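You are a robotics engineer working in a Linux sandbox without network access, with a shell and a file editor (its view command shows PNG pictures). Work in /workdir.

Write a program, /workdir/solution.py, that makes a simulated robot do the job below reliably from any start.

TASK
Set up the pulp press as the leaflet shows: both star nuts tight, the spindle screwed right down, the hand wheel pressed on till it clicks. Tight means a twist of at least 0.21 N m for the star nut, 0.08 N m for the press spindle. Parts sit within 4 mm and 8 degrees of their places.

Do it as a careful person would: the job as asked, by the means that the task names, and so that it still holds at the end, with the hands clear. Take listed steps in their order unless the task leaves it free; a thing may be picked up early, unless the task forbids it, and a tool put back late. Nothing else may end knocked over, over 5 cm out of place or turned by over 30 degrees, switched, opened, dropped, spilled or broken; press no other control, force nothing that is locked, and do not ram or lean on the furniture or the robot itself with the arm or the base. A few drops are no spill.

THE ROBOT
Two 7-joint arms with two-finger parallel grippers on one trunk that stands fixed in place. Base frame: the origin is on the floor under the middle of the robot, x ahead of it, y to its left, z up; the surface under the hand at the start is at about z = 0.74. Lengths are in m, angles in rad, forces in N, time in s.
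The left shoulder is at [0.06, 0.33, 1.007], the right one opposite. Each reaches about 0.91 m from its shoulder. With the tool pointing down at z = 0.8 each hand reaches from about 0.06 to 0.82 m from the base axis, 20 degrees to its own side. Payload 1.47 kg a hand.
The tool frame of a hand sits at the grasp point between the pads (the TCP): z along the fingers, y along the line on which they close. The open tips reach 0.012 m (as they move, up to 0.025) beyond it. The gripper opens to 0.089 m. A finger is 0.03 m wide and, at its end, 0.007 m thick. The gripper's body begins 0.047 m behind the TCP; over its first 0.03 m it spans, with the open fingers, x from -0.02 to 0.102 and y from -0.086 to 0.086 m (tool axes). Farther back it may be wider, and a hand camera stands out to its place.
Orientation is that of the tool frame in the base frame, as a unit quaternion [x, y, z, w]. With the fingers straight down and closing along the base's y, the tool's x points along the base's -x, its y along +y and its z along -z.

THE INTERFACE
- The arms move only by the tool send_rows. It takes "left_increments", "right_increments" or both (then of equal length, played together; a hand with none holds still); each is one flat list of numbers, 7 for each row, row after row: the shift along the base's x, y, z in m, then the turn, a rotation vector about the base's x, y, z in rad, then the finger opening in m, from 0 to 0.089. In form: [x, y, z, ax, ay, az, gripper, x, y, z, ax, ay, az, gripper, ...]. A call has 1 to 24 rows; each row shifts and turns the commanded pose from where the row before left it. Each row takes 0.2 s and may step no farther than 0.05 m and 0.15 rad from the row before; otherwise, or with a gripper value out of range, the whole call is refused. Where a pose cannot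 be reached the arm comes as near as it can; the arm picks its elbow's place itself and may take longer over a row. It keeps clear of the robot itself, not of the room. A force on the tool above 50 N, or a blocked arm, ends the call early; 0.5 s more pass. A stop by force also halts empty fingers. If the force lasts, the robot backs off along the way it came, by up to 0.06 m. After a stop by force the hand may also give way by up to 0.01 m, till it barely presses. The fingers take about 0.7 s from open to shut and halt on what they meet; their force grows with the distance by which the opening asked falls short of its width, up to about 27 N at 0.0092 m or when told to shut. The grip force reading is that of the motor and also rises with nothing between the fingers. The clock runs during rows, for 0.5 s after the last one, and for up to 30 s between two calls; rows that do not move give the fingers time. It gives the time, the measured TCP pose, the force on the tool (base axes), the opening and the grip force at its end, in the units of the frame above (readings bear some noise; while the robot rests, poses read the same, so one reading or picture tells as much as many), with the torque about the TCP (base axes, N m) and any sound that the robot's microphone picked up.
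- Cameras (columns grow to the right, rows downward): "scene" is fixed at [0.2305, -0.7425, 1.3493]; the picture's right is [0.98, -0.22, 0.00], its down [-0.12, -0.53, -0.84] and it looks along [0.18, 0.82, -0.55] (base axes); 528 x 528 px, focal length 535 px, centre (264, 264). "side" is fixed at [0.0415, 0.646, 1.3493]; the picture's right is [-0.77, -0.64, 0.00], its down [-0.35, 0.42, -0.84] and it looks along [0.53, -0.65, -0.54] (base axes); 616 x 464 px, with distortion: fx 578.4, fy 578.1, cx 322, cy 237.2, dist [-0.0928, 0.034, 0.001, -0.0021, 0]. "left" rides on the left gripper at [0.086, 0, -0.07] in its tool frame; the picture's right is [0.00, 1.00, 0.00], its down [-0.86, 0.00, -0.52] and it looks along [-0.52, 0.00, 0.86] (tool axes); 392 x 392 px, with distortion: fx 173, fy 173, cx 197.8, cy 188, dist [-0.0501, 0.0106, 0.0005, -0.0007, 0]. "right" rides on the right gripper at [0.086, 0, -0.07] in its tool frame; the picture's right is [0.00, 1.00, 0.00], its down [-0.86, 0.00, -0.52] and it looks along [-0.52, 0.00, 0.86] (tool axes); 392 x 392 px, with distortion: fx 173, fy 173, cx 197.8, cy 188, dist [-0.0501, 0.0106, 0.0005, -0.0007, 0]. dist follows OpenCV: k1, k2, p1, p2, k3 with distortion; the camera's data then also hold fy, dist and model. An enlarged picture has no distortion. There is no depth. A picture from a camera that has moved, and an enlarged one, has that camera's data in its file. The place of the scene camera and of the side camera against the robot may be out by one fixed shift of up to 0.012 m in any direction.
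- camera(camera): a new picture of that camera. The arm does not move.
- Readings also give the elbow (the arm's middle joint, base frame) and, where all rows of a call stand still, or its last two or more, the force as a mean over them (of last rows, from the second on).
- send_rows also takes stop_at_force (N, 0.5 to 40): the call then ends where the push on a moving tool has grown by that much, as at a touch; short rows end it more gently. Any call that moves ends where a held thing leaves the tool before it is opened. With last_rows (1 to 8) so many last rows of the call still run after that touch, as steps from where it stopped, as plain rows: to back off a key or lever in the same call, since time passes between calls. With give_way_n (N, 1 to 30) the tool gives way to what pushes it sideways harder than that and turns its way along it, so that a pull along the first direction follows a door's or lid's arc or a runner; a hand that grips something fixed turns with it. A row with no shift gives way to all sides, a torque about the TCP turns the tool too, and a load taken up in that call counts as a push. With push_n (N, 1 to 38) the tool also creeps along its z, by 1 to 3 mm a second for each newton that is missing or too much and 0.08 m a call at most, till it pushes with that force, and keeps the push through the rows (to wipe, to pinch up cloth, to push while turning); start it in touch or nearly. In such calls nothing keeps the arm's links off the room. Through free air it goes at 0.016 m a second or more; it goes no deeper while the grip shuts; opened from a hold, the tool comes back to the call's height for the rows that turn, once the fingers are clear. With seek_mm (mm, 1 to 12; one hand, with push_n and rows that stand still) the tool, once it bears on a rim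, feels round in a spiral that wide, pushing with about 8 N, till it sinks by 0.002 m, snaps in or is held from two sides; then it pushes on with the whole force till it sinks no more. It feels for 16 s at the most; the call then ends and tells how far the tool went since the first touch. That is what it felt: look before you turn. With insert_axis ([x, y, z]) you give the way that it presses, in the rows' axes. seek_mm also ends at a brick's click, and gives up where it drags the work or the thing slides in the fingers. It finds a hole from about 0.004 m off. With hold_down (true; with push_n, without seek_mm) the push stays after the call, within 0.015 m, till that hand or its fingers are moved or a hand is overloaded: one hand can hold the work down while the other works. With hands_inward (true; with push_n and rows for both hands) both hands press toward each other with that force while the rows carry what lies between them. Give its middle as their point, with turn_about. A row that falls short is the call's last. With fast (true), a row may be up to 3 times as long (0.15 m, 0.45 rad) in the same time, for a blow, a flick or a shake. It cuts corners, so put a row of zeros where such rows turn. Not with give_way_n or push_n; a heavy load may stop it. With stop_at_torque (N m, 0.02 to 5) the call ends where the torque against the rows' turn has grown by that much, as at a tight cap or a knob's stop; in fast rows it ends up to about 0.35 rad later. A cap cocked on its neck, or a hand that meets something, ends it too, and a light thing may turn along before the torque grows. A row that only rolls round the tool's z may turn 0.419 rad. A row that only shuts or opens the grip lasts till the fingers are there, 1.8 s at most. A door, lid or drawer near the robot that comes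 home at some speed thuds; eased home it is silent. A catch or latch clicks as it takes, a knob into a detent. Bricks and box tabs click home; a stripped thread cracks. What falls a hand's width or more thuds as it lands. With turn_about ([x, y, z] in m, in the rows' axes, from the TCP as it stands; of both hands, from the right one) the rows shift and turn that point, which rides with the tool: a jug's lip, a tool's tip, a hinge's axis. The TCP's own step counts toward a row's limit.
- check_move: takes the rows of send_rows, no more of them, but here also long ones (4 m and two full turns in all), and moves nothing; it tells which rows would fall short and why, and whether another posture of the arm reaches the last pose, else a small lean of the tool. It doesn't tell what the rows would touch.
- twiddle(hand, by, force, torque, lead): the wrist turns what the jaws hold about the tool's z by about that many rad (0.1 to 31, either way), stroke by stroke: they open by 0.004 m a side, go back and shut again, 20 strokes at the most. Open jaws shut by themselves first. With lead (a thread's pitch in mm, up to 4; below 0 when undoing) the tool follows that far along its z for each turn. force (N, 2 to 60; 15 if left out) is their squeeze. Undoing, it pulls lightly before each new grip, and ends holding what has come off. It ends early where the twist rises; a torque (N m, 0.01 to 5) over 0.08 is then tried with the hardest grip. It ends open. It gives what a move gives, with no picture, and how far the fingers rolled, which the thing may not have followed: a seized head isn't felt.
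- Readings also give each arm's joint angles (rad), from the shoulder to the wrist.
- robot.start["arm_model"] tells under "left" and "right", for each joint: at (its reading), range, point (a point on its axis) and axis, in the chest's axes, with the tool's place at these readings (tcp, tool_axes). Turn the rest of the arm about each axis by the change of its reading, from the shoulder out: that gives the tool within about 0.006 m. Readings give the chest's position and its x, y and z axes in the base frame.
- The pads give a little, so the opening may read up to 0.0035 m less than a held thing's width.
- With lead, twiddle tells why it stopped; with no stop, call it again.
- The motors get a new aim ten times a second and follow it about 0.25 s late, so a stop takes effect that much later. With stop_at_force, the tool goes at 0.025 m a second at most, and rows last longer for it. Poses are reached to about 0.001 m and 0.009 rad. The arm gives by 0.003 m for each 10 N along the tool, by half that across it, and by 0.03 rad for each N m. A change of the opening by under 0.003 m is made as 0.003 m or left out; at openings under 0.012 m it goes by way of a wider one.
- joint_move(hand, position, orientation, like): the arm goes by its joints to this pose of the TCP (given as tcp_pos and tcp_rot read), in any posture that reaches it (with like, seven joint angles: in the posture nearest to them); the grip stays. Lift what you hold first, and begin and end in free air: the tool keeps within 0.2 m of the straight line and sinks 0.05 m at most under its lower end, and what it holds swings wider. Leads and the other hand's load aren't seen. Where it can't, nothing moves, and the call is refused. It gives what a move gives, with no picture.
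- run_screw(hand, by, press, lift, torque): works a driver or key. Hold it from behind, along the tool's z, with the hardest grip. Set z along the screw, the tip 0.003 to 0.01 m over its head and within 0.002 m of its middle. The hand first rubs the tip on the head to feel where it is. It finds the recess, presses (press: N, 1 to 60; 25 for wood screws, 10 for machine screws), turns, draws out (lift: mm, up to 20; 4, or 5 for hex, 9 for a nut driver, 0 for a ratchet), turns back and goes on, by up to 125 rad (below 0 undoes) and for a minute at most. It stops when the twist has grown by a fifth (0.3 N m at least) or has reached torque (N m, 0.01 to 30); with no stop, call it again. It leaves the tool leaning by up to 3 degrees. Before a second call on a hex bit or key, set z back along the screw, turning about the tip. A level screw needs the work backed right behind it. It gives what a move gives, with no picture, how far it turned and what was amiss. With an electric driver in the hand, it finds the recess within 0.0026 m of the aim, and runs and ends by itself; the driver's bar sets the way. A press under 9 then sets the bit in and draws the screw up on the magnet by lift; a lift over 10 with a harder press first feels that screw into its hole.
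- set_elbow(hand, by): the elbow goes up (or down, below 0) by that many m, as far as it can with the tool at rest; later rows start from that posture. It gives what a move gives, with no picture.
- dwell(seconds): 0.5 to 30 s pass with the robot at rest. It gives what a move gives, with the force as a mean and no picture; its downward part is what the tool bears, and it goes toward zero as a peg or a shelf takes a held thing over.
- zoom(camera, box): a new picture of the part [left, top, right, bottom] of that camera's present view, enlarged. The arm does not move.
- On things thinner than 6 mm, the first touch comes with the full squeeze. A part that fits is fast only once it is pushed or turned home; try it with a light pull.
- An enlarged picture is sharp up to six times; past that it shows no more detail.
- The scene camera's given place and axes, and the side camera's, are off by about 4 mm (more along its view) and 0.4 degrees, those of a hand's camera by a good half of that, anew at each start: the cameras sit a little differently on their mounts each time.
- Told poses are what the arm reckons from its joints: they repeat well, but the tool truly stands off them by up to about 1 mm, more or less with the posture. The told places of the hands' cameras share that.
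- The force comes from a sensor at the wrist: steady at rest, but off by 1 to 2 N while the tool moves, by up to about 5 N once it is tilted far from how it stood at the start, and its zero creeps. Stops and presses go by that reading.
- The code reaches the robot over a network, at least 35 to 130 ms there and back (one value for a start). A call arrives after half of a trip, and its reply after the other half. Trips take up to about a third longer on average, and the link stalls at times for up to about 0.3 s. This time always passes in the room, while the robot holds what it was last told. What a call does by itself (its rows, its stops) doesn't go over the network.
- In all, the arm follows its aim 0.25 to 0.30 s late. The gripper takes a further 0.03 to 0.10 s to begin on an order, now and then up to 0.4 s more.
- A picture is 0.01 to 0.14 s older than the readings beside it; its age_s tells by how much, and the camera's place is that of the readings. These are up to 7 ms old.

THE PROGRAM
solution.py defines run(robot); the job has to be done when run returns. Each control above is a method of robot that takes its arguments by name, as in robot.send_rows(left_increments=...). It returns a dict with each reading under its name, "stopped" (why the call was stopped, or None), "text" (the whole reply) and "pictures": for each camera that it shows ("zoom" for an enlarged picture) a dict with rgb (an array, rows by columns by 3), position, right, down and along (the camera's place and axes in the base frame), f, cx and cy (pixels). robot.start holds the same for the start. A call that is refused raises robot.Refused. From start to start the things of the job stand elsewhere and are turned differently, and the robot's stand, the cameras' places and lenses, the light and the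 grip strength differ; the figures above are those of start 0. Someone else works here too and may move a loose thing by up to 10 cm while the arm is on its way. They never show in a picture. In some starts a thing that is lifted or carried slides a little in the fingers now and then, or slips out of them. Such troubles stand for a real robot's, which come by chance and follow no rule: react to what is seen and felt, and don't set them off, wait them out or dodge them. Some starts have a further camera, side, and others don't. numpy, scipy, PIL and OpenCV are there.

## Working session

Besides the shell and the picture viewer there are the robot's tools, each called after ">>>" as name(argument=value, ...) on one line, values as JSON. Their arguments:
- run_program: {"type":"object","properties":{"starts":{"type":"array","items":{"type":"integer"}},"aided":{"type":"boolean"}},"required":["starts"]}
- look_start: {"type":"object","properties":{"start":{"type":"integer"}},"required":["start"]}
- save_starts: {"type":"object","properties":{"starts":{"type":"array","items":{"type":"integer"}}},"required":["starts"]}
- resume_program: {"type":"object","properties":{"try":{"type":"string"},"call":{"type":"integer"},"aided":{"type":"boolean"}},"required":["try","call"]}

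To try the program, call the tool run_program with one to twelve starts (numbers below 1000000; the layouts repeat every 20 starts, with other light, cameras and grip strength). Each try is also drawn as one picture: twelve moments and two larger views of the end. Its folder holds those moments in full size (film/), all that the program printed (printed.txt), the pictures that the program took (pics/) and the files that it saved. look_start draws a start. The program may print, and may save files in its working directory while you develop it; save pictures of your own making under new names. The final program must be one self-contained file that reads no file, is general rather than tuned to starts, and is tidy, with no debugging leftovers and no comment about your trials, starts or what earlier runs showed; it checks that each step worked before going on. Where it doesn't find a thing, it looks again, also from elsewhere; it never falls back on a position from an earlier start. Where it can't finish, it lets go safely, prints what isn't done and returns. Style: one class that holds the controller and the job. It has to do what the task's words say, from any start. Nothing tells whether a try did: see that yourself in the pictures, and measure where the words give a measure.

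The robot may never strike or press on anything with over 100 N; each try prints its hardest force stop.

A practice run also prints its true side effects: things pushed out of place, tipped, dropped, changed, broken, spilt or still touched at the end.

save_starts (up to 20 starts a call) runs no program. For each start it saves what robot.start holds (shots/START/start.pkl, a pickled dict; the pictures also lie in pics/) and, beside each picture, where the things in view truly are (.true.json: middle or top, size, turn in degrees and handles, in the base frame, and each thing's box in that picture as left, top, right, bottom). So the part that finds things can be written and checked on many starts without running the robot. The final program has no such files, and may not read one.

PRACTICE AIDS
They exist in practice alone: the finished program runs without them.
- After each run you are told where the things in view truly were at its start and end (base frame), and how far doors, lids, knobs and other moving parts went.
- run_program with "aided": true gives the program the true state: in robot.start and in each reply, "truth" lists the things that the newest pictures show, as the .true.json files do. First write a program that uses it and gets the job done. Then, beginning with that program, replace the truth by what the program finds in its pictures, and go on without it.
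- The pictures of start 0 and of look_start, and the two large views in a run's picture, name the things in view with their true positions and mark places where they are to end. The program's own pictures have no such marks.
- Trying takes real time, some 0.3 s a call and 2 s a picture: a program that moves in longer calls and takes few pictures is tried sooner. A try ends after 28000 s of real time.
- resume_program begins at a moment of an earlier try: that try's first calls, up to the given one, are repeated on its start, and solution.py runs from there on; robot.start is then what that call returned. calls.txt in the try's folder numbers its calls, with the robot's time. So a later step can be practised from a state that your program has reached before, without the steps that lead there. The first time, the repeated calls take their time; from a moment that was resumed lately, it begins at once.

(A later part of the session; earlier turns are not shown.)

```bash
cd /workdir; cat src/a_shapes.py src/b0_head.py
```

```text
"""Sets up the pulp press with two arms, guided by the hand cameras and by touch.

The order is the leaflet's: cup, pan, basket, plate, two columns, beam, two star nuts,
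spindle, hand wheel. Poses are 4 x 4 matrices in the base frame; lengths are in metres.
"""
import re
from collections import namedtuple
from itertools import cycle
from types import SimpleNamespace

import cv2
import numpy as np
from numpy.linalg import inv, norm
from scipy.spatial import cKDTree
from scipy.spatial.transform import Rotation

TABLE = 0.74
HANDS = ('left', 'right')
SIDE = {'left': 1, 'right': -1}
WIDE_OPEN = 0.089
SQUEEZE = 0.006
TURN = 2 * np.pi
MAP_CORNER, MAP_CELL, MAP_SIZE = np.array([0.15, -0.6]), 0.008, (100, 150)
WORK_AREA = (0.2, -0.55), (0.9, 0.55)


# ---------------------------------------------------------------- poses and solids

def pose(place=(0, 0, 0), turn=(0, 0, 0)):
    matrix = np.eye(4)
    matrix[:3, :3] = Rotation.from_rotvec(turn).as_matrix()
    matrix[:3, 3] = place
    return matrix


def spin(yaw, place=(0, 0, 0)):
    return pose(place, (0, 0, yaw))


def shifted(matrix, by):
    return pose(by) @ matrix


def apply(matrix, points):
    return np.asarray(points) @ matrix[:3, :3].T + matrix[:3, 3]


def turn_between(start, end):
    return Rotation.from_matrix(end[..., :3, :3] @ np.swapaxes(start[..., :3, :3], -1, -2)).as_rotvec()


def yaw_of(matrix):
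    return np.arctan2(-matrix[..., 0, 1], matrix[..., 1, 1])


def lean_of(matrix):
    return np.arccos(np.clip(abs(matrix[2, 2]), 0, 1))


def lies(matrix):
    return lean_of(matrix) > 0.6


def overturned(matrix):
    return matrix[2, 2] < 0 and not lies(matrix)


def wrapped(angle, period=TURN):
    return (angle + period / 2) % period - period / 2


def grid(*axes):
    return np.stack(np.meshgrid(*axes, indexing='ij'), -1).reshape(-1, len(axes))


DOWN = pose(turn=(0, np.pi, 0))
Solid = namedtuple('Solid', 'middle half round')


def drum(radius, low, high, x=0.0, y=0.0):
    return Solid(np.array([x, y, (low + high) / 2]), np.array([radius, radius, (high - low) / 2]), True)


def block(*limits):
    ends = np.sort(np.reshape(limits, (3, 2)), axis=1)
    return Solid(ends.mean(1), (ends[:, 1] - ends[:, 0]) / 2, False)


def skin(solid, spacing=0.005):
    """Points all over the surface of a solid."""
    spacing = max(spacing, solid.half.max() / 20)
    points = grid(*[np.linspace(-h, h, int(2 * h / spacing) + 2) for h in solid.half])
    points = points[(np.abs(points) > solid.half - 1e-9).any(1)]
    if solid.round:
        flat = points[:, :2]
        flat *= np.abs(flat).max(1, keepdims=True) / (norm(flat, axis=1, keepdims=True) + 1e-12)
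    return points + solid.middle


def hidden(points, eye, solids):
    """Which points a solid hides from the eye."""
    covered = np.zeros(len(points), bool)
    ray = eye - points + 1e-9
    for solid in solids:
        start, half = points - solid.middle, solid.half - 0.0003
        ends = np.sort([(-half - start) / ray, (half - start) / ray], axis=0)
        enter, leave = np.maximum(ends[0].max(1), 0), np.minimum(ends[1].min(1), 1)
        hit = enter < leave
        if solid.round:
            nearest = -(start * ray)[:, :2].sum(1) / (ray * ray)[:, :2].sum(1)
            nearest = np.minimum(np.maximum(nearest, enter), leave)
            hit &= norm((start + nearest[:, None] * ray)[:, :2], axis=1) < half[0]
        covered |= hit
    return covered


def within(points, solids, depth):
    """Which points lie at least that deep in a solid."""
    inside = np.zeros(len(points), bool)
    for solid in solids:
        offset = np.abs(points - solid.middle)
        if solid.round:
            offset[:, :2] = norm(offset[:, :2], axis=1, keepdims=True)
        inside |= (offset < solid.half - depth).all(1)
    return inside


def tip_of(opening):
    """How far the finger tips reach beyond the TCP."""
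    return np.sqrt(0.055 ** 2 - (opening / 2 - 0.009) ** 2) - 0.030


def gripper(opening):
    """The gripper's solids in the tool frame: the two pads first, the four behind the camera last."""
    tip, gap = tip_of(opening), opening / 2
    fingers = [block(-wide, wide, side * (gap + inner), side * (gap + outer), tip - back, tip - front)
               for wide, inner, outer, front, back in ((0.015, 0, 0.007, 0, 0.040),
                                                       (0.015, 0.007, 0.015, 0.011, 0.045),
                                                       (0.018, 0.004, 0.028, 0.040, 0.060))
               for side in (1, -1)]
    knuckle = max(gap + 0.041, 0.066)
    return fingers + [block(-0.020, 0.020, -knuckle, knuckle, -0.105, -0.040),
                      block(-0.038, 0.038, -0.052, 0.052, -0.170, -0.062),
                      block(0.065, 0.105, -0.018, 0.018, -0.095, -0.047),
                      block(0.030, 0.085, -0.010, 0.010, -0.140, -0.080),
                      block(-0.066, -0.030, -0.022, 0.022, -0.135, -0.080),
                      block(-0.055, 0.055, -0.055, 0.055, -0.300, -0.150)]


HAND_POINTS = np.concatenate([skin(solid, 0.02) for solid in gripper(0.04)])


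# ---------------------------------------------------------------- what the things look like
# An edge is an array of (point, direction) pairs in the thing's own frame.

def curve(points):
    steps = np.diff(points, axis=0)
    return np.stack([points[:-1] + steps / 2, steps / norm(steps, axis=1, keepdims=True)], 1)


def ring(radius, z, x=0.0, y=0.0, lobe=0.0):
    count = 48 if lobe else int(np.clip(radius * 2000, 12, 48))
    angle = np.linspace(0, TURN, count + 1)
    reach = radius / np.cos(np.pi / count) + lobe * np.cos(6 * angle)
    return curve(np.column_stack([x + reach * np.cos(angle), y + reach * np.sin(angle), z + 0 * angle]))


def line(start, end):
    length = norm(np.subtract(end, start))
    return curve(np.linspace(start, end, int(np.clip(length / 0.003, 3, 16)) + 1))


def frame(x0, x1, y0, y1, z):
    corners = [(x0, y0, z), (x1, y0, z), (x1, y1, z), (x0, y1, z)]
    return np.concatenate([line(corners[i - 1], corners[i]) for i in range(4)])


def dots(radius, z, x=0.0, y=0.0):
    angle = np.arange(8) * TURN / 8 + 0.2
    return np.column_stack([x + radius * np.cos(angle), y + radius * np.sin(angle), z + 0 * angle])


def coat(radius, *heights):
    """Points on the side of a drum that is up when it lies."""
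    return [(radius * np.sin(angle), radius * np.cos(angle), z) for angle, z in grid([-0.4, 0, 0.4], heights)]


def hereabouts(place):
    """A pose, and others a little beside it."""
    return [place] + [shifted(place, shift) for shift in dots(0.0035, 0)[::2]]


def shape(solids, edges, colours, period=0.0, rests=(np.eye(4),), flanks=(), hollow=0.0, sure=0.5):
    """period: the turn after which it looks the same, 0 if round. rests: its poses on the table.
    flanks: drums whose sides show as edges. colours: points by colour, the first at its heart.
    hollow: how deep the first solid is open from above. sure: the rating from which it counts as seen."""
    skins = [skin(solid) for solid in solids]
    lid = (norm(skins[0][:, :2], axis=1) < solids[0].half[0] - 0.004) & (skins[0][:, 2] > hollow)
    skins[0][lid, 2] -= hollow
    return SimpleNamespace(solids=solids, edges=np.concatenate(edges), period=period, rests=rests,
                           flanks=flanks, sure=sure, skins=skins, skin=np.concatenate(skins),
                           colours=[(name, np.array(points, float)) for name, points in colours])


def lying(height, slope=0.0, middle=0.0):
    return pose((0, 0, height), (np.pi / 2 + slope, 0, 0)) @ pose((0, 0, -middle))


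ROD = 0.073
ROD_TOP = 0.168
CUP_SEAT = -0.0857
COLLAR = 0.012
PLAY = 0.0008
SPINDLE = [drum(0.0138, -0.006, 0.006), drum(0.006, 0.006, 0.020),
           drum(0.0058, -0.022, -0.006), drum(0.0045, -0.046, -0.022)]
NUT = [drum(0.0147, 0.006, 0.018), drum(0.0085, 0, 0.006)]
NUT_FLIP = pose((0, 0, 0.018), (np.pi, 0, 0))
COLUMN = [drum(0.0099, 0, 0.086)]
RODS = [drum(0.004, 0.05, ROD_TOP, x) for x in (ROD, -ROD)]
ROD_ENDS = [ring(0.003, ROD_TOP, x) for x in (ROD, -ROD)]
ROD_FLANKS = [drum(0.004, 0.11, 0.165, x) for x in (ROD, -ROD)]
SHAPES = {
    'stand': shape(
        [block(-0.09, 0.09, -0.058, 0.058, 0, 0.0488), block(-0.031, 0.031, -0.116, -0.058, 0, 0.005)] + RODS,
        [frame(-0.0895, 0.0895, -0.0576, 0.0576, 0.0488), ring(0.0574, 0.058), ring(0.0548, 0.058),
         frame(-0.0306, 0.0306, -0.1154, -0.05, 0.005), ring(0.0239, 0.01, 0, CUP_SEAT)] + ROD_ENDS,
        [('green', dots(0.03, 0.05)), ('green', grid([-0.08, 0.08], [-0.048, -0.02, 0.02, 0.048], [0.05])),
         ('green', dots(0.018, 0.006, 0, CUP_SEAT))], TURN, flanks=ROD_FLANKS),
    'rods': shape(RODS, ROD_ENDS + [ring(0.0039, ROD_TOP - 0.0009, x) for x in (ROD, -ROD)], [], TURN,
                  flanks=ROD_FLANKS),
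    'cup': shape(
        [drum(0.0195, 0, 0.02), drum(0.0222, 0.02, 0.04)],
        [ring(0.024, 0.0402), ring(0.0224, 0.0417), ring(0.0208, 0.04), ring(0.0196, 0)],
        [('plain', dots(0.012, 0.04)), ('white', dots(0.0224, 0.0417))]),
    'pan': shape(
        [drum(0.052, 0, 0.024), block(-0.01, 0.01, -0.082, -0.05, 0.002, 0.008)],
        [ring(0.0522, 0.0242), ring(0.0487, 0.0242), line((-0.009, -0.056, 0.012), (-0.009, -0.082, 0.012)),
         line((0.009, -0.056, 0.012), (0.009, -0.082, 0.012)), line((-0.009, -0.082, 0.008), (0.009, -0.082, 0.008))],
        [('plain', dots(0.025, 0.024)), ('plain', grid([-0.003, 0.003], [-0.066, -0.076], [0.009]))], TURN,
        hollow=0.02),
    'basket': shape(
        [drum(0.04, 0, 0.06)], [ring(0.0401, 0.06), ring(0.0369, 0.06)],
        [('pulp', dots(0.015, 0.06)), ('plain', dots(0.0385, 0.06))], hollow=0.02),
    'plate': shape(
        [drum(0.036, 0, 0.004), drum(0.011, 0.004, 0.03)], [ring(0.0363, 0.004), ring(0.0101, 0.0298)],
        [('white', dots(0.005, 0.03)), ('white', dots(0.028, 0.004))], flanks=[drum(0.011, 0.006, 0.028)]),
    'column': shape(
        COLUMN, [ring(0.0096, 0.086), ring(0.0056, 0.086), ring(0.0044, 0.0858), ring(0.0099, 0)],
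        [('plain', dots(0.0075, 0.086)), ('dark', dots(0.002, 0.086))],
        rests=[pose((0, 0, 0.01)), pose()], flanks=COLUMN),
    'beam': shape(
        [block(-0.09, 0.09, -0.014, 0.014, 0, 0.016), drum(0.012, 0.016, 0.019)],
        [frame(-0.09, 0.09, -0.014, 0.014, 0.016), ring(0.0119, 0.0185), ring(0.0066, 0.019),
         ring(0.0046, 0.016, ROD), ring(0.0046, 0.016, -ROD)],
        [('gold', dots(0.0093, 0.019)),
         ('green', grid([-0.084, -0.055, -0.025, 0.025, 0.055, 0.084], [-0.008, 0.008], [0.016]))], np.pi),
    'nut': shape(
        [drum(0.0147, 0, 0.018)],
        [ring(0.0148, 0.018, lobe=0.0011), ring(0.0042, 0.018)],
        [('black', dots(0.009, 0.018))], TURN / 6),
    'spindle': shape(
        SPINDLE, [ring(0.0135, 0.006), ring(0.0135, -0.006), ring(0.0048, 0.02), ring(0.0035, -0.046)],
        [('gold', np.vstack([dots(0.0138, 0), dots(0.01, 0.006)])),
         ('plain', np.vstack([dots(0.003, 0.02), dots(0.0046, -0.03), dots(0.0046, -0.04)]))],
        flanks=SPINDLE, sure=0.38,
        rests=[pose((0, 0, 0.056)), lying(0.0145, -0.22), lying(0.014, 0.02), lying(0.0245, -0.22)]),
    'wheel': shape(
        [drum(0.0285, 0, 0.015)], [ring(radius, 0.015) for radius in (0.0062, 0.011, 0.0235, 0.0276)],
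        [('red', dots(0.0086, 0.015)), ('red', dots(0.0255, 0.015))]),
    'peg board': shape(
        [block(-0.026, 0.026, -0.088, 0.088, 0, 0.01), drum(0.015, 0.01, 0.04, 0, -0.06),
         drum(0.004, 0.01, 0.032), drum(0.004, 0.01, 0.032, 0, 0.06)],
        [frame(-0.026, 0.026, -0.088, 0.088, 0.0095), ring(0.015, 0.04, 0, -0.06), ring(0.0067, 0.04, 0, -0.06)],
        [('wood', grid([-0.019, 0.019], [-0.02, 0.02], [0.01])),
         ('wood', grid([-0.019, 0.019], [-0.08, -0.04, 0.04, 0.08], [0.01]))], TURN),
    'bottle': shape(
        [drum(0.0245, 0, 0.064), drum(0.014, 0.064, 0.08)], [ring(0.0125, 0.08), ring(0.0098, 0.08)],
        [('white', dots(0.0112, 0.08))]),
}

# The parts that may topple when they fall, as they look from the side.
TOPPLED = {
    'cup': shape(
        SHAPES['cup'].solids, [ring(0.0238, 0.0402), ring(0.0208, 0.04), ring(0.0192, 0)],
        [('cream', coat(0.0225, 0.012, 0.02, 0.028))], rests=[lying(0.0215, -0.095, 0.02)],
        flanks=[drum(0.0198 + 0.1 * low, low, low + 0.006) for low in (0.002, 0.011, 0.02, 0.029)], sure=0.56),
    'basket': shape(
        SHAPES['basket'].solids, [ring(0.0401, 0.06), ring(0.0369, 0.06), ring(0.04, 0), ring(0.0375, 0)],
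        [('steel', coat(0.04, 0.012, 0.03, 0.048)), ('pulp', grid([-0.01, 0.01], [-0.03, -0.02], [-0.0005]))],
        rests=[lying(0.04, 0, 0.03)], flanks=SHAPES['basket'].solids, sure=0.45),
    'column': shape(
        COLUMN, [ring(0.0096, 0), ring(0.0096, 0.086)],
        [('steel', coat(0.01, 0.04, 0.046)), ('steel', coat(0.01, 0.005, 0.02, 0.066, 0.081))],
        rests=[lying(0.0097, 0, 0.043)], flanks=COLUMN, sure=0.62),
    'nut': shape(
        NUT, [ring(0.0148, 0.018, lobe=0.0011), ring(0.0148, 0.006, lobe=0.0011), ring(0.0085, 0)],
        [('black', coat(0.015, 0.009, 0.015)), ('black', coat(0.009, 0.002))],
        rests=[lying(0.0148, 0, 0.012), NUT_FLIP], flanks=NUT),
}
OVERTURNED_NUT = shape(
    NUT, [ring(0.0148, 0.006, lobe=0.0011), ring(0.0085, 0), ring(0.0042, 0)],
    [('black', dots(0.0065, 0)), ('black', dots(0.0115, 0.006))], TURN / 6)

# Colours as log(red / green), log(blue / green) and log brightness, each less the table's,
# and how far each of these may stray.
COLOURS = {
    'table': ((0.01, 0, 0), (0.04, 0.03, 0.3)),
    'green': ((-0.2, -0.25, -0.4), (0.1, 0.05, 0.35)),
    'plain': ((0.13, -0.14, 0), (0.045, 0.05, 0.4)),
    'steel': ((0.14, -0.13, 0.3), (0.055, 0.06, 0.6)),
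    'cream': ((0.15, -0.11, 0.6), (0.06, 0.08, 0.45)),
    'white': ((0.16, -0.11, 0.55), (0.04, 0.04, 0.3)),
    'black': ((0.13, -0.09, -0.7), (0.04, 0.04, 0.25)),
    'dark': ((0.18, -0.18, -1.1), (0.1, 0.15, 0.45)),
    'gold': ((0.33, -0.8, -0.2), (0.08, 0.25, 0.6)),
    'pulp': ((0.33, -0.71, -0.55), (0.08, 0.08, 0.4)),
    'wood': ((0.43, -0.45, -0.3), (0.05, 0.06, 0.3)),
    'red': ((1.07, -0.18, -0.45), (0.2, 0.06, 0.35)),
}
OVEREXPOSED = np.log(255)


def rim_sites(angles):
    return [(-0.0496 * np.sin(angle), 0.0496 * np.cos(angle), angle + flip) for angle in angles for flip in (0, np.pi)]


def beam_sites(offsets):
    return grid(offsets, [0], [0, np.pi])


# How a part is taken: its width, how far above its foot the pads reach down, the places and
# directions on it (x, y, yaw) where the fingers may close, and where along its axis if it lies.
Hold = namedtuple('Hold', 'width reach sites waist', defaults=[0])
TILTS = 0, 0.15, -0.15, 0.3, -0.3, 0.45, -0.45, 0.6, -0.6
ALL_ROUND = grid([0], [0], np.arange(24) * TURN / 24)
HOLDS = {
    'cup': Hold(0.0473, 0.016, ALL_ROUND, 0.026),
    'pan': Hold(0.0047, 0.0105, rim_sites(np.linspace(-0.4, 0.4, 5))),
    'basket': Hold(0.0797, 0.033, ALL_ROUND, 0.04),
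    'plate': Hold(0.022, 0.013, ALL_ROUND),
    'column': Hold(0.0188, 0.066, ALL_ROUND, 0.07),
    'beam': Hold(0.0279, 0.003, beam_sites([0])),
    'nut': Hold(0.031, 0.003, ALL_ROUND[::2], 0.009),
    'spindle': Hold(0.0276, -0.007, ALL_ROUND),
    'wheel': Hold(0.0577, 0.003, ALL_ROUND),
}
SLENDER = 'column', 'spindle'

# Further places by which a part can be got out of a tight spot, the better ones first.
SPARE_SITES = {
    'pan': [rim_sites(side * np.pi / 2 + aside for side, aside in grid([1, -1], [-0.35, 0, 0.35]))],
    'beam': [beam_sites([offset, -offset]) for offset in (0.025, 0.045, 0.06, 0.075)],
}

# A step of the leaflet: the part, the thing it goes onto, its seat in that thing's frame, the
# height over the seat at which the two can first touch, how high the part is held for both to be
# seen, and the heights of ledges on which it may catch on its way down.
Step = namedtuple('Step', 'kind host seat entry sight ledges', defaults=[()])
STEPS = [
    Step('cup', 'stand', (0, CUP_SEAT, 0.005), 0.045, 0.07),
    Step('pan', 'stand', (0, 0, 0.05), 0.008, 0.05, (0.006,)),
    Step('basket', 'pan', (0, 0, 0.004), 0.02, 0.06),
    Step('plate', 'basket', (0, 0, 0.04), 0.02, 0.06),
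    Step('column', 'rods', (ROD, 0, 0.05), 0.118, 0.146),
    Step('column', 'rods', (-ROD, 0, 0.05), 0.118, 0.146),
    Step('beam', 'rods', (0, 0, 0.136), 0.032, 0.062, (0.016,)),
    Step('nut', 'rods', (ROD, 0, 0.159), 0.009, 0.04),
    Step('nut', 'rods', (-ROD, 0, 0.159), 0.009, 0.04),
    Step('spindle', 'beam', (0, 0, 0.045), 0.02, 0.055),
    Step('wheel', 'spindle', (0, 0, 0.009), 0.011, 0.07),
]

# A thread: how far the part goes down, and how far for each rad; the angle that it surely runs
# free; the twist that ends a stroke, the one that means tight and the one not to pass; the small
# steps and the whole angle of a tightening stroke, and how many of these have to be felt tight.
Thread = namedtuple('Thread', 'travel lead free touch tight most nudge sweep proofs')
THREADS = {
    'nut': Thread(0.007, 0.00125 / TURN, np.inf, 0.15, 0.3, 0.38, 0.06, 0.9, 2),
    'spindle': Thread(0.010, 0.0017 / TURN, 26, 0.09, 0.15, 0.17, 0.04, 0.6, 1),
}

# The things to find at the start and how many of each, the most striking first.
STOCK = {'basket': 1, 'wheel': 1, 'pan': 1, 'plate': 1, 'peg board': 1, 'beam': 1, 'cup': 1,
         'bottle': 6, 'column': 2, 'nut': 2, 'spindle': 1}


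class Setback(Exception):
    """A step did not go as it should."""


def looks(kind, place):
    if kind == 'nut' and overturned(place):
        return OVERTURNED_NUT
    return TOPPLED[kind] if kind in TOPPLED and lies(place) else SHAPES[kind]


def thing(kind, place, quality=1.0):
    return SimpleNamespace(kind=kind, shape=looks(kind, place), pose=place, quality=quality, placed=False, turned=0.0)


def plausible(item):
    return item.quality > item.shape.sure - 0.08


def surface(item):
    return apply(item.pose, item.shape.skin)


class PressJob:
    """The controller of both arms and the job that they do."""

    def __init__(self, robot):
        self.robot = robot
        self.now = start = robot.start
        self.opening = dict.fromkeys(HANDS, WIDE_OPEN)
        self.camera_error = {hand: np.zeros(6) for hand in HANDS}
        self.table_colour = {}
        self.press_axis = {}
        self.clutter = np.zeros(MAP_SIZE)
        self.things = []
        self.ghosts = []
        self.shunned = []
        self.parked = set()
        self.load = None
        self.clicked = False
        self.doubts = []
        self.sides = cycle([(-1.4, 1.4), (-0.6, 2.2), (-2.2, 0.6)])
        self.arm, self.optics = {}, {}
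        chest = pose(start['chest position'])
        chest[:3, :3] = np.transpose(start['chest axes'])
        for hand in HANDS:
            model, picture = start['arm_model'][hand], start['pictures'][hand]
            tool = pose(model['tcp'])
            tool[:3, :3] = np.transpose(model['tool_axes'])
            axes = np.array(model['axis']) @ chest[:3, :3].T
            limits = np.array(model['range']) + np.outer([0.1, 0.1, 0.1, 0.1, 0.2, 0.1, 0.25], [1, -1])
            limits[3, 0] = 0.65
            self.arm[hand] = SimpleNamespace(at=np.array(model['at']), limits=limits, tool=chest @ tool,
                                             axes=axes / norm(axes, axis=1, keepdims=True),
                                             points=apply(chest, model['point']))
            self.optics[hand] = SimpleNamespace(mount=inv(self.tool(hand)) @ self.camera_pose(picture),
                                                focal=picture['f'], size=min(picture['rgb'].shape[:2]),
                                                centre=np.array([picture['cx'], picture['cy']]))
```

```bash
cd /workdir; cat src/b_vision.py
```

```text
    # ------------------------------------------------------------ seeing

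    def make_view(self, hand, rgb, camera, focal, centre, tool, opening):
        """A picture with its geometry, and a coarse copy with colours and edge directions."""
        image = np.log(cv2.GaussianBlur(rgb.astype(np.float32), (0, 0), 0.7) + 12)
        lens = np.array([[focal, 0, centre[0]], [0, focal, centre[1]], [0, 0, 1]])
        scale = min(1.0, 900 * (camera[2, 3] - TABLE - 0.03) / focal)
        small = cv2.resize(image, None, fx=scale, fy=scale, interpolation=cv2.INTER_AREA)
        along_u, along_v = (cv2.Sobel(small, cv2.CV_32F, *order) / 8 for order in ((1, 0), (0, 1)))
        strength = np.sqrt((along_u ** 2 + along_v ** 2).sum(2))
        angle = np.arctan2(2 * (along_u * along_v).sum(2), (along_u ** 2 - along_v ** 2).sum(2))
        strength = strength ** 2 / (strength ** 2 + 0.05 ** 2)
        ridges = [np.uint8(255 * strength * np.maximum(-np.cos(angle - step * TURN / 12), 0) ** 2)
                  for step in range(12)]
        ridges = np.stack([cv2.blur(cv2.dilate(ridge, np.ones((3, 3))), (3, 3)) for ridge in ridges])
        colour = np.dstack([small[..., 0] - small[..., 1], small[..., 2] - small[..., 1], small.mean(2)])
        return SimpleNamespace(hand=hand, image=image, camera=camera, lens=lens, tool=tool, opening=opening,
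                               scale=scale, ridges=ridges, colour=colour.astype(np.float16), tints={}, ground=None)

    def eye(self, view, error=None):
        """The camera's pose, corrected by what calibration has found."""
        error = self.camera_error[view.hand] if error is None else error
        return view.camera @ pose(error[:3], error[3:])

    def project(self, view, points, error=None):
        image = apply(inv(self.eye(view, error)), points) @ view.lens.T
        return image[..., :2] / np.maximum(image[..., 2:], 1e-3)

    def coarse_pixels(self, view, points):
        """Rows and columns in the coarse copy, and which of them lie in the picture."""
        pixels = self.project(view, points) * view.scale
        last = np.array(view.colour.shape[1::-1]) - 1
        column, row = np.moveaxis(np.clip(pixels, 0, last).astype(int), -1, 0)
        return row, column, ((pixels >= 0) & (pixels <= last)).all(-1)

    def mask(self, views, apart):
        """Notes for each pixel of the coarse copies the top of the highest known solid that shows there."""
        solids = [apply(item.pose, points) for item in self.things if item is not apart for points in item.shape.skins]
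        for view in views:
            view.cover = np.zeros(view.colour.shape[:2], np.float32)
            for points in sorted(solids, key=lambda solid: solid[:, 2].max()):
                pixels = np.clip(self.project(view, points) * view.scale, -9999, 9999).astype(np.int32)
                cv2.fillConvexPoly(view.cover, cv2.convexHull(pixels), float(points[:, 2].max()))

    def open_pixels(self, view, points):
        """Rows and columns in the coarse copy, which of them lie open, and how much each counts."""
        row, column, inside = self.coarse_pixels(view, points)
        clear = inside & (view.cover[row, column] < points[..., 2] + 0.002)
        return row, column, clear, 0.85 * clear + 0.15 * inside

    def ground(self, view):
        """Which pixels of the coarse copy show the table, in light or in shade, and how far the
        table's colour round each pixel is off its usual one."""
        if not view.ground:
            offset = np.float32(view.colour - self.table_colour[view.hand])
            bare = (offset[..., 1] - offset[..., 0] > -0.16) & (offset[..., 1] > -0.17)
            weight = cv2.blur(np.float32(bare), (80, 80))[..., None] + 0.05
            shade = cv2.blur(offset * bare[..., None], (80, 80)) / weight
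            view.ground = SimpleNamespace(bare=bare, shade=np.float16(shade))
        return view.ground

    def tint(self, view, name):
        """How well each pixel of the coarse copy agrees with a colour, from 0 to 255. A thing may
        share the shade or the glare of the table round it."""
        if name not in view.tints:
            (middle, spread), shade = COLOURS[name], self.ground(view).shade
            stray = view.colour - self.table_colour[view.hand] - middle
            stray -= np.clip(stray, np.minimum(shade, 0), np.maximum(shade, 0))
            if name in ('white', 'cream'):
                stray[view.colour[..., 2] > OVEREXPOSED] = 0
            view.tints[name] = np.uint8(255 / (1 + (((stray / spread) ** 2).sum(2) / 4) ** 2))
        return view.tints[name]

    def learn_table_colour(self, hand, views):
        patch = grid(np.arange(0.4, 0.62, 0.005), np.arange(-0.3, 0.3, 0.005), [TABLE])
        samples = []
        for view in views:
            row, column, inside = self.coarse_pixels(view, patch)
            samples.append(view.colour[row[inside], column[inside]])
        samples = np.concatenate(samples, dtype=float)
        blue = samples[:, 1] - samples[:, 0]
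        self.table_colour[hand] = np.median(samples[blue > np.median(blue)], axis=0)

    @staticmethod
    def outline(form, eye):
        """The edges of a shape that show from an eye point given in its frame."""
        edges = [form.edges]
        for flank in form.flanks:
            towards, radius, half = (eye - flank.middle)[:2], flank.half[0], flank.half[2]
            if norm(towards) > 2 * radius:
                for side in (-1, 1):
                    angle = np.arctan2(towards[1], towards[0]) + side * np.arccos(radius / norm(towards))
                    middle = flank.middle + radius * np.array([np.cos(angle), np.sin(angle), 0])
                    edges.append(line(middle - (0, 0, half), middle + (0, 0, half)))
        edges = np.concatenate(edges)
        return edges[~hidden(edges[:, 0], eye, form.solids)]

    def match(self, form, poses, views, heart_only=False):
        """How well the shape agrees with the pictures at each of many poses, from 0 to 1."""
        if len(poses) > 2000:
            return np.concatenate([self.match(form, some, views, heart_only) for some in np.array_split(poses, 8)])
        above = apply(inv(poses[0]), poses[0, :3, 3] + (0, 0, 0.5))
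        edges = self.outline(form, above)
        edges = edges[::len(edges) // 60 + 1]
        turns, places = np.swapaxes(poses[:, :3, :3], 1, 2), poses[:, None, :3, 3]
        groups = form.colours[:1] if heart_only else form.colours
        hearts = form.colours[0][1].mean(0) @ turns + places[:, 0]
        total, seen = np.zeros((2, len(groups) + 1, len(poses)))
        for view in views:
            near = np.flatnonzero(self.coarse_pixels(view, hearts)[2])
            for index, (name, points) in enumerate(groups):
                covered = hidden(points, above, form.solids)
                points = points if covered.all() else points[~covered]
                row, column, clear, count = self.open_pixels(view, points @ turns[near] + places[near])
                total[index, near] += (self.tint(view, name)[row, column] * clear).mean(1)
                seen[index, near] += count.mean(1)
            if not heart_only:
                points = edges[:, 0] @ turns[near] + places[near]
                row, column, clear, count = self.open_pixels(view, points)
                way = self.project(view, points + 1e-3 * edges[:, 1] @ turns[near]) - self.project(view, points)
                step = np.round(np.arctan2(way[..., 1], way[..., 0]) * 12 / np.pi).astype(int) % 12
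                total[-1, near] += (view.ridges[step, row, column] * clear).mean(1)
                seen[-1, near] += count.mean(1)
        scores = total / 255 / np.maximum(seen, 0.8)
        scores = scores[0] if heart_only else scores[-1] * (0.1 + 0.9 * scores[:-1].mean(0))
        return scores * self.likelihood(hearts)

    def likelihood(self, places):
        """How likely a part is at each place: less so far from the stand or far out."""
        stand = self.things[0].pose[:3, 3] if self.things else places
        beyond = np.maximum(norm((places - stand)[:, :2], axis=1) - 0.42, places[:, 0] - 0.7)
        return np.exp(-np.maximum(beyond, 0) / 0.15)

    def trace(self, view, form, place, reach, error, screens):
        """Looks across each edge of a shape for the nearest edge in the picture."""
        eye = self.eye(view, error)[:3, 3]
        edges = self.outline(form, apply(inv(place), eye))
        points = apply(place, edges[:, 0])
        pixels = self.project(view, points, error)
        way = self.project(view, apply(place, edges[:, 0] + 1e-4 * edges[:, 1]), error) - pixels
        way /= norm(way, axis=1, keepdims=True) + 1e-12
        size = np.median(apply(inv(self.eye(view, error)), points)[:, 2]) / view.lens[0, 0]
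        reach = np.clip(reach / abs(size), 2, 30)
        keep = ((pixels > 3) & (pixels < np.array(view.image.shape[1::-1]) - 3)).all(1)
        for where, solids in [(view.tool, gripper(view.opening)[:-4])] + screens:
            keep &= ~hidden(apply(inv(where), points), apply(inv(where), eye), solids)
        if keep.sum() < 8:
            return None
        pixels, way = pixels[keep], way[keep]
        across = way[:, ::-1] * (1, -1)
        steps = np.arange(-reach - 1.5, reach + 1.6, 0.5)
        profile = 0
        for aside in (-1.5, 0, 1.5):
            spots = (pixels + aside * way - 0.5)[:, None] + across[:, None] * steps[:, None]
            profile += cv2.remap(view.image, spots.astype(np.float32), None, cv2.INTER_CUBIC,
                                 borderMode=cv2.BORDER_REPLICATE) / 3
        slope = norm(profile[:, 2:] - profile[:, :-2], axis=2)
        before, middle, after = slope[:, :-2], slope[:, 1:-1], slope[:, 2:]
        peaks = np.where((middle >= before) & (middle >= after), middle, 0)
        best = np.arange(len(pixels)), (np.sqrt(peaks) * np.exp(-(steps[2:-2] / reach) ** 2)).argmax(1)
        bend = np.minimum((before - 2 * middle + after)[best], -1e-6)
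        offset = steps[2:-2][best[1]] + np.clip(0.25 * (before - after)[best] / bend, -0.5, 0.5)
        return SimpleNamespace(view=view, points=edges[keep, 0], found=pixels + across * offset[:, None],
                               across=across * size, blur=max(0.0003, 0.6 * size),
                               weight=np.clip((peaks[best] - 0.015) / 0.05, 0, 1))

    def fit(self, item, views, slack, axes=np.eye(4), reach=0.003, screens=(), calibrate=False):
        """Fits a thing's edges to the pictures. slack says how far it may be off in each of three
        shifts and three turns about the given axes. Gives the thing as seen, with the share of its
        edges that were found. With calibrate, the camera's own error is fitted as well."""
        hand, turn = views[0].hand, axes[:3, :3]
        spread = np.concatenate([slack, np.array([2, 2, 4, 4, 4, 4]) * 1e-3 * calibrate])
        free, values = np.flatnonzero(spread), np.concatenate([np.zeros(6), self.camera_error[hand] * calibrate])

        def placed(guess):
            moved = pose(turn=turn @ guess[3:6]) @ shifted(item.pose, -item.pose[:3, 3])
            return shifted(moved, item.pose[:3, 3] + turn @ guess[:3])

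        def misses(guess, traces):
            return np.concatenate([((self.project(t.view, apply(placed(guess), t.points),
                                                  guess[6:] if calibrate else None) - t.found) * t.across).sum(1)
                                   for t in traces])

        for window in np.geomspace(reach * 1.2, 0.0008, 7):
            traces = [self.trace(view, item.shape, placed(values), window, values[6:] if calibrate else None,
                                 list(screens)) for view in views]
            traces = [t for t in traces if t]
            if not traces:
                return thing(item.kind, item.pose, 0.0)
            miss = misses(values, traces)
            weight = np.concatenate([t.weight for t in traces])
            blur = np.concatenate([np.full(len(t.weight), t.blur) for t in traces])
            slopes = np.column_stack([(misses(values + 1e-5 * np.eye(12)[i], traces) - miss) / 1e-5 for i in free])
            step, prior = np.zeros(len(free)), 1 / spread[free] ** 2
            for _ in range(8):
                trust = weight / (1 + ((miss + slopes @ step) / np.maximum(blur, window / 4)) ** 2)
                weighted = slopes.T * trust / (3 * blur) ** 2
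                step = -np.linalg.solve(weighted @ slopes + np.diag(prior), weighted @ miss + prior * values[free])
            values[free] += step
        quality = np.mean(weight * (np.abs(miss + slopes @ step) < 1.5 * blur)) * min(1, len(miss) / 30)
        if calibrate:
            self.camera_error[hand] = values[6:]
        return thing(item.kind, placed(values), quality)

    def best_fit(self, kind, guesses, views, slack, **options):
        """Fits a thing from each of several poses; a later one has to come out clearly better."""
        best = None
        for guess in guesses:
            seen = self.fit(thing(kind, guess), views, slack, **options)
            if not best or seen.quality > best.quality + 0.05:
                best = seen
            if best.quality > 0.9:
                break
        return best

    def search(self, kind, views, low, high, rests, count):
        """Rough poses at which a kind of thing may lie between two corners of the table, best first."""
        cells = grid(np.arange(low[0], high[0], 0.003), np.arange(low[1], high[1], 0.003), [TABLE])
        found = []
        for rest in rests:
            form = looks(kind, rest)
            period = TURN if lies(rest) else form.period
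            rough = np.arange(0, period, TURN / 30) if period > 2 and kind != 'pan' else [0]
            fine = np.arange(0, period or 0.01, 0.05)
            heart = self.match(form, self.poses_at(cells, [0], rest), views, heart_only=True)
            order = np.argsort(-heart)[:30000 // len(rough)]
            likely = cells[order[heart[order] >= max(0.4 * heart.max(), 0.05)]]
            if not len(likely):
                continue
            scores = self.match(form, self.poses_at(likely, rough, rest), views).reshape(len(likely), -1).max(1)
            for _ in range(count):
                if scores.max() > 0.15:
                    cell = likely[scores.argmax()]
                    scores[norm(likely - cell, axis=1) < 0.015] = 0
                    poses = self.poses_at(cell + grid(*[np.linspace(-0.003, 0.003, 5)] * 2, [0]), fine, rest)
                    near = self.match(form, poses, views)
                    for _ in range(2 if lies(rest) else 1):
                        best = poses[near.argmax()]
                        found.append(thing(kind, best, near.max()))
                        near[poses[:, :3, 2] @ best[:3, 2] > 0] = 0
        return sorted(found, key=lambda item: -item.quality)

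    @staticmethod
    def poses_at(places, yaws, rest):
        poses = np.tile([spin(yaw) @ rest for yaw in yaws], (len(places), 1, 1, 1))
        poses[..., :3, 3] += places[:, None]
        return poses.reshape(-1, 4, 4)

    def screens(self, *apart):
        """The things that may hide others."""
        return [(item.pose, item.shape.solids) for item in self.things if not any(item is own for own in apart)]

    def footing(self, item, views):
        """Up to 1, by the share of bare table in what shows of the ground close round a thing.
        It is low for a likeness on the floor or in the leaflet."""
        ways, flat = np.vstack([dots(1, 0), apply(spin(TURN / 16), dots(1, 0))])[:, :2], surface(item)[:, :2]
        points = np.insert(flat[(flat @ ways.T).argmax(0)] + 0.008 * ways, 2, TABLE, axis=1)
        shown, bare = np.zeros((2, len(points)), bool)
        for view in views:
            row, column, clear, _ = self.open_pixels(view, points)
            if clear.any():
                eye = apply(inv(item.pose), self.eye(view)[:3, 3])
                clear &= ~hidden(apply(inv(item.pose), points), eye, item.shape.solids)
                shown |= clear
                bare |= clear & self.ground(view).bare[row, column]
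        return min((bare.sum() + 1) / (shown.sum() + 1) / 0.8, 1)

    def confirm(self, guess, views, apart=None):
        """Fits a thing that rests on something, and rates it by both its edges and its colours."""
        slack = (0.003, 0.003, 0.002, 0.1, 0.1, 0.1) if lies(guess.pose) else (0.003, 0.003, 0, 0, 0, 0.1)
        points = apply(guess.pose, guess.shape.edges[:, 0])
        views = [view for view in views if self.open_pixels(view, points)[2].mean() > 0.5] or views
        seen = self.fit(guess, views, slack, screens=self.screens(apart))
        seen.quality = np.sqrt(seen.quality * self.match(seen.shape, seen.pose[None], views)[0])
        if lies(seen.pose):
            for where, solids in self.screens(apart):
                seen.quality *= max(1 - 3 * within(apply(inv(where), surface(seen)), solids, 0.002).mean(), 0)
        return seen

    def taken(self, guess, apart):
        """Whether a supposed thing would be inside or over one that is known."""
        heart = apply(guess.pose, guess.shape.colours[0][1]).mean(0)
        for other in self.things:
            if other is not apart and (other.kind != 'peg board' or guess.kind not in ('column', 'spindle', 'nut')):
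                if norm(surface(other)[:, :2] - heart[:2], axis=1).min() < 0.006:
                    return True
        return any(ghost.kind == guess.kind and norm((ghost.pose - guess.pose)[:2, 3]) < 0.01 for ghost in self.ghosts)

    def find(self, kind, views, low, high, count=1, apart=None, toppled=True):
        """Things of a kind in the pictures that are not known ones, the surest first."""
        self.mask(views, apart)
        rests = [*SHAPES[kind].rests, *(TOPPLED[kind].rests if toppled and kind in TOPPLED else [])]
        guesses = self.search(kind, views, low, high, rests, 2 * count + 4)
        guesses = [guess for guess in guesses if not self.taken(guess, apart)][:12]
        fitted, found = [self.confirm(guess, views, apart) for guess in guesses], []
        for seen in fitted:
            seen.quality *= self.footing(seen, views)
        for seen in sorted(fitted, key=lambda item: -item.quality):
            if all(norm((seen.pose - other.pose)[:2, 3]) > 0.02 for other in found):
                found.append(seen)
        return found[:count]

    def map_clutter(self, views):
        """For each cell of the table, how high something unknown may stand there: the space through
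        which the bare table was seen is free."""
        levels = np.arange(TABLE + 0.005, 1.0, 0.01)
        cells = grid(*[np.arange(size) for size in MAP_SIZE]) * MAP_CELL + MAP_CORNER
        free = np.zeros((len(levels), len(cells)), bool)
        for view in views:
            bare = cv2.erode(self.tint(view, 'table'), np.ones((3, 3))) > 127
            for layer, level in zip(free, levels):
                row, column, inside = self.coarse_pixels(view, np.insert(cells, 2, level, axis=1))
                layer |= inside & bare[row, column]
        height = 0.01 * np.cumprod(~free, axis=0).sum(0)
        known = cKDTree(np.concatenate([surface(item)[:, :2] for item in self.things]))
        height[known.query(cells, distance_upper_bound=0.015)[0] < 1] = 0
        self.clutter = height.reshape(MAP_SIZE)

    def clutter_at(self, points):
        cell = np.clip(np.round((points[..., :2] - MAP_CORNER) / MAP_CELL), 0, np.subtract(MAP_SIZE, 1)).astype(int)
        return self.clutter[cell[..., 0], cell[..., 1]]
```

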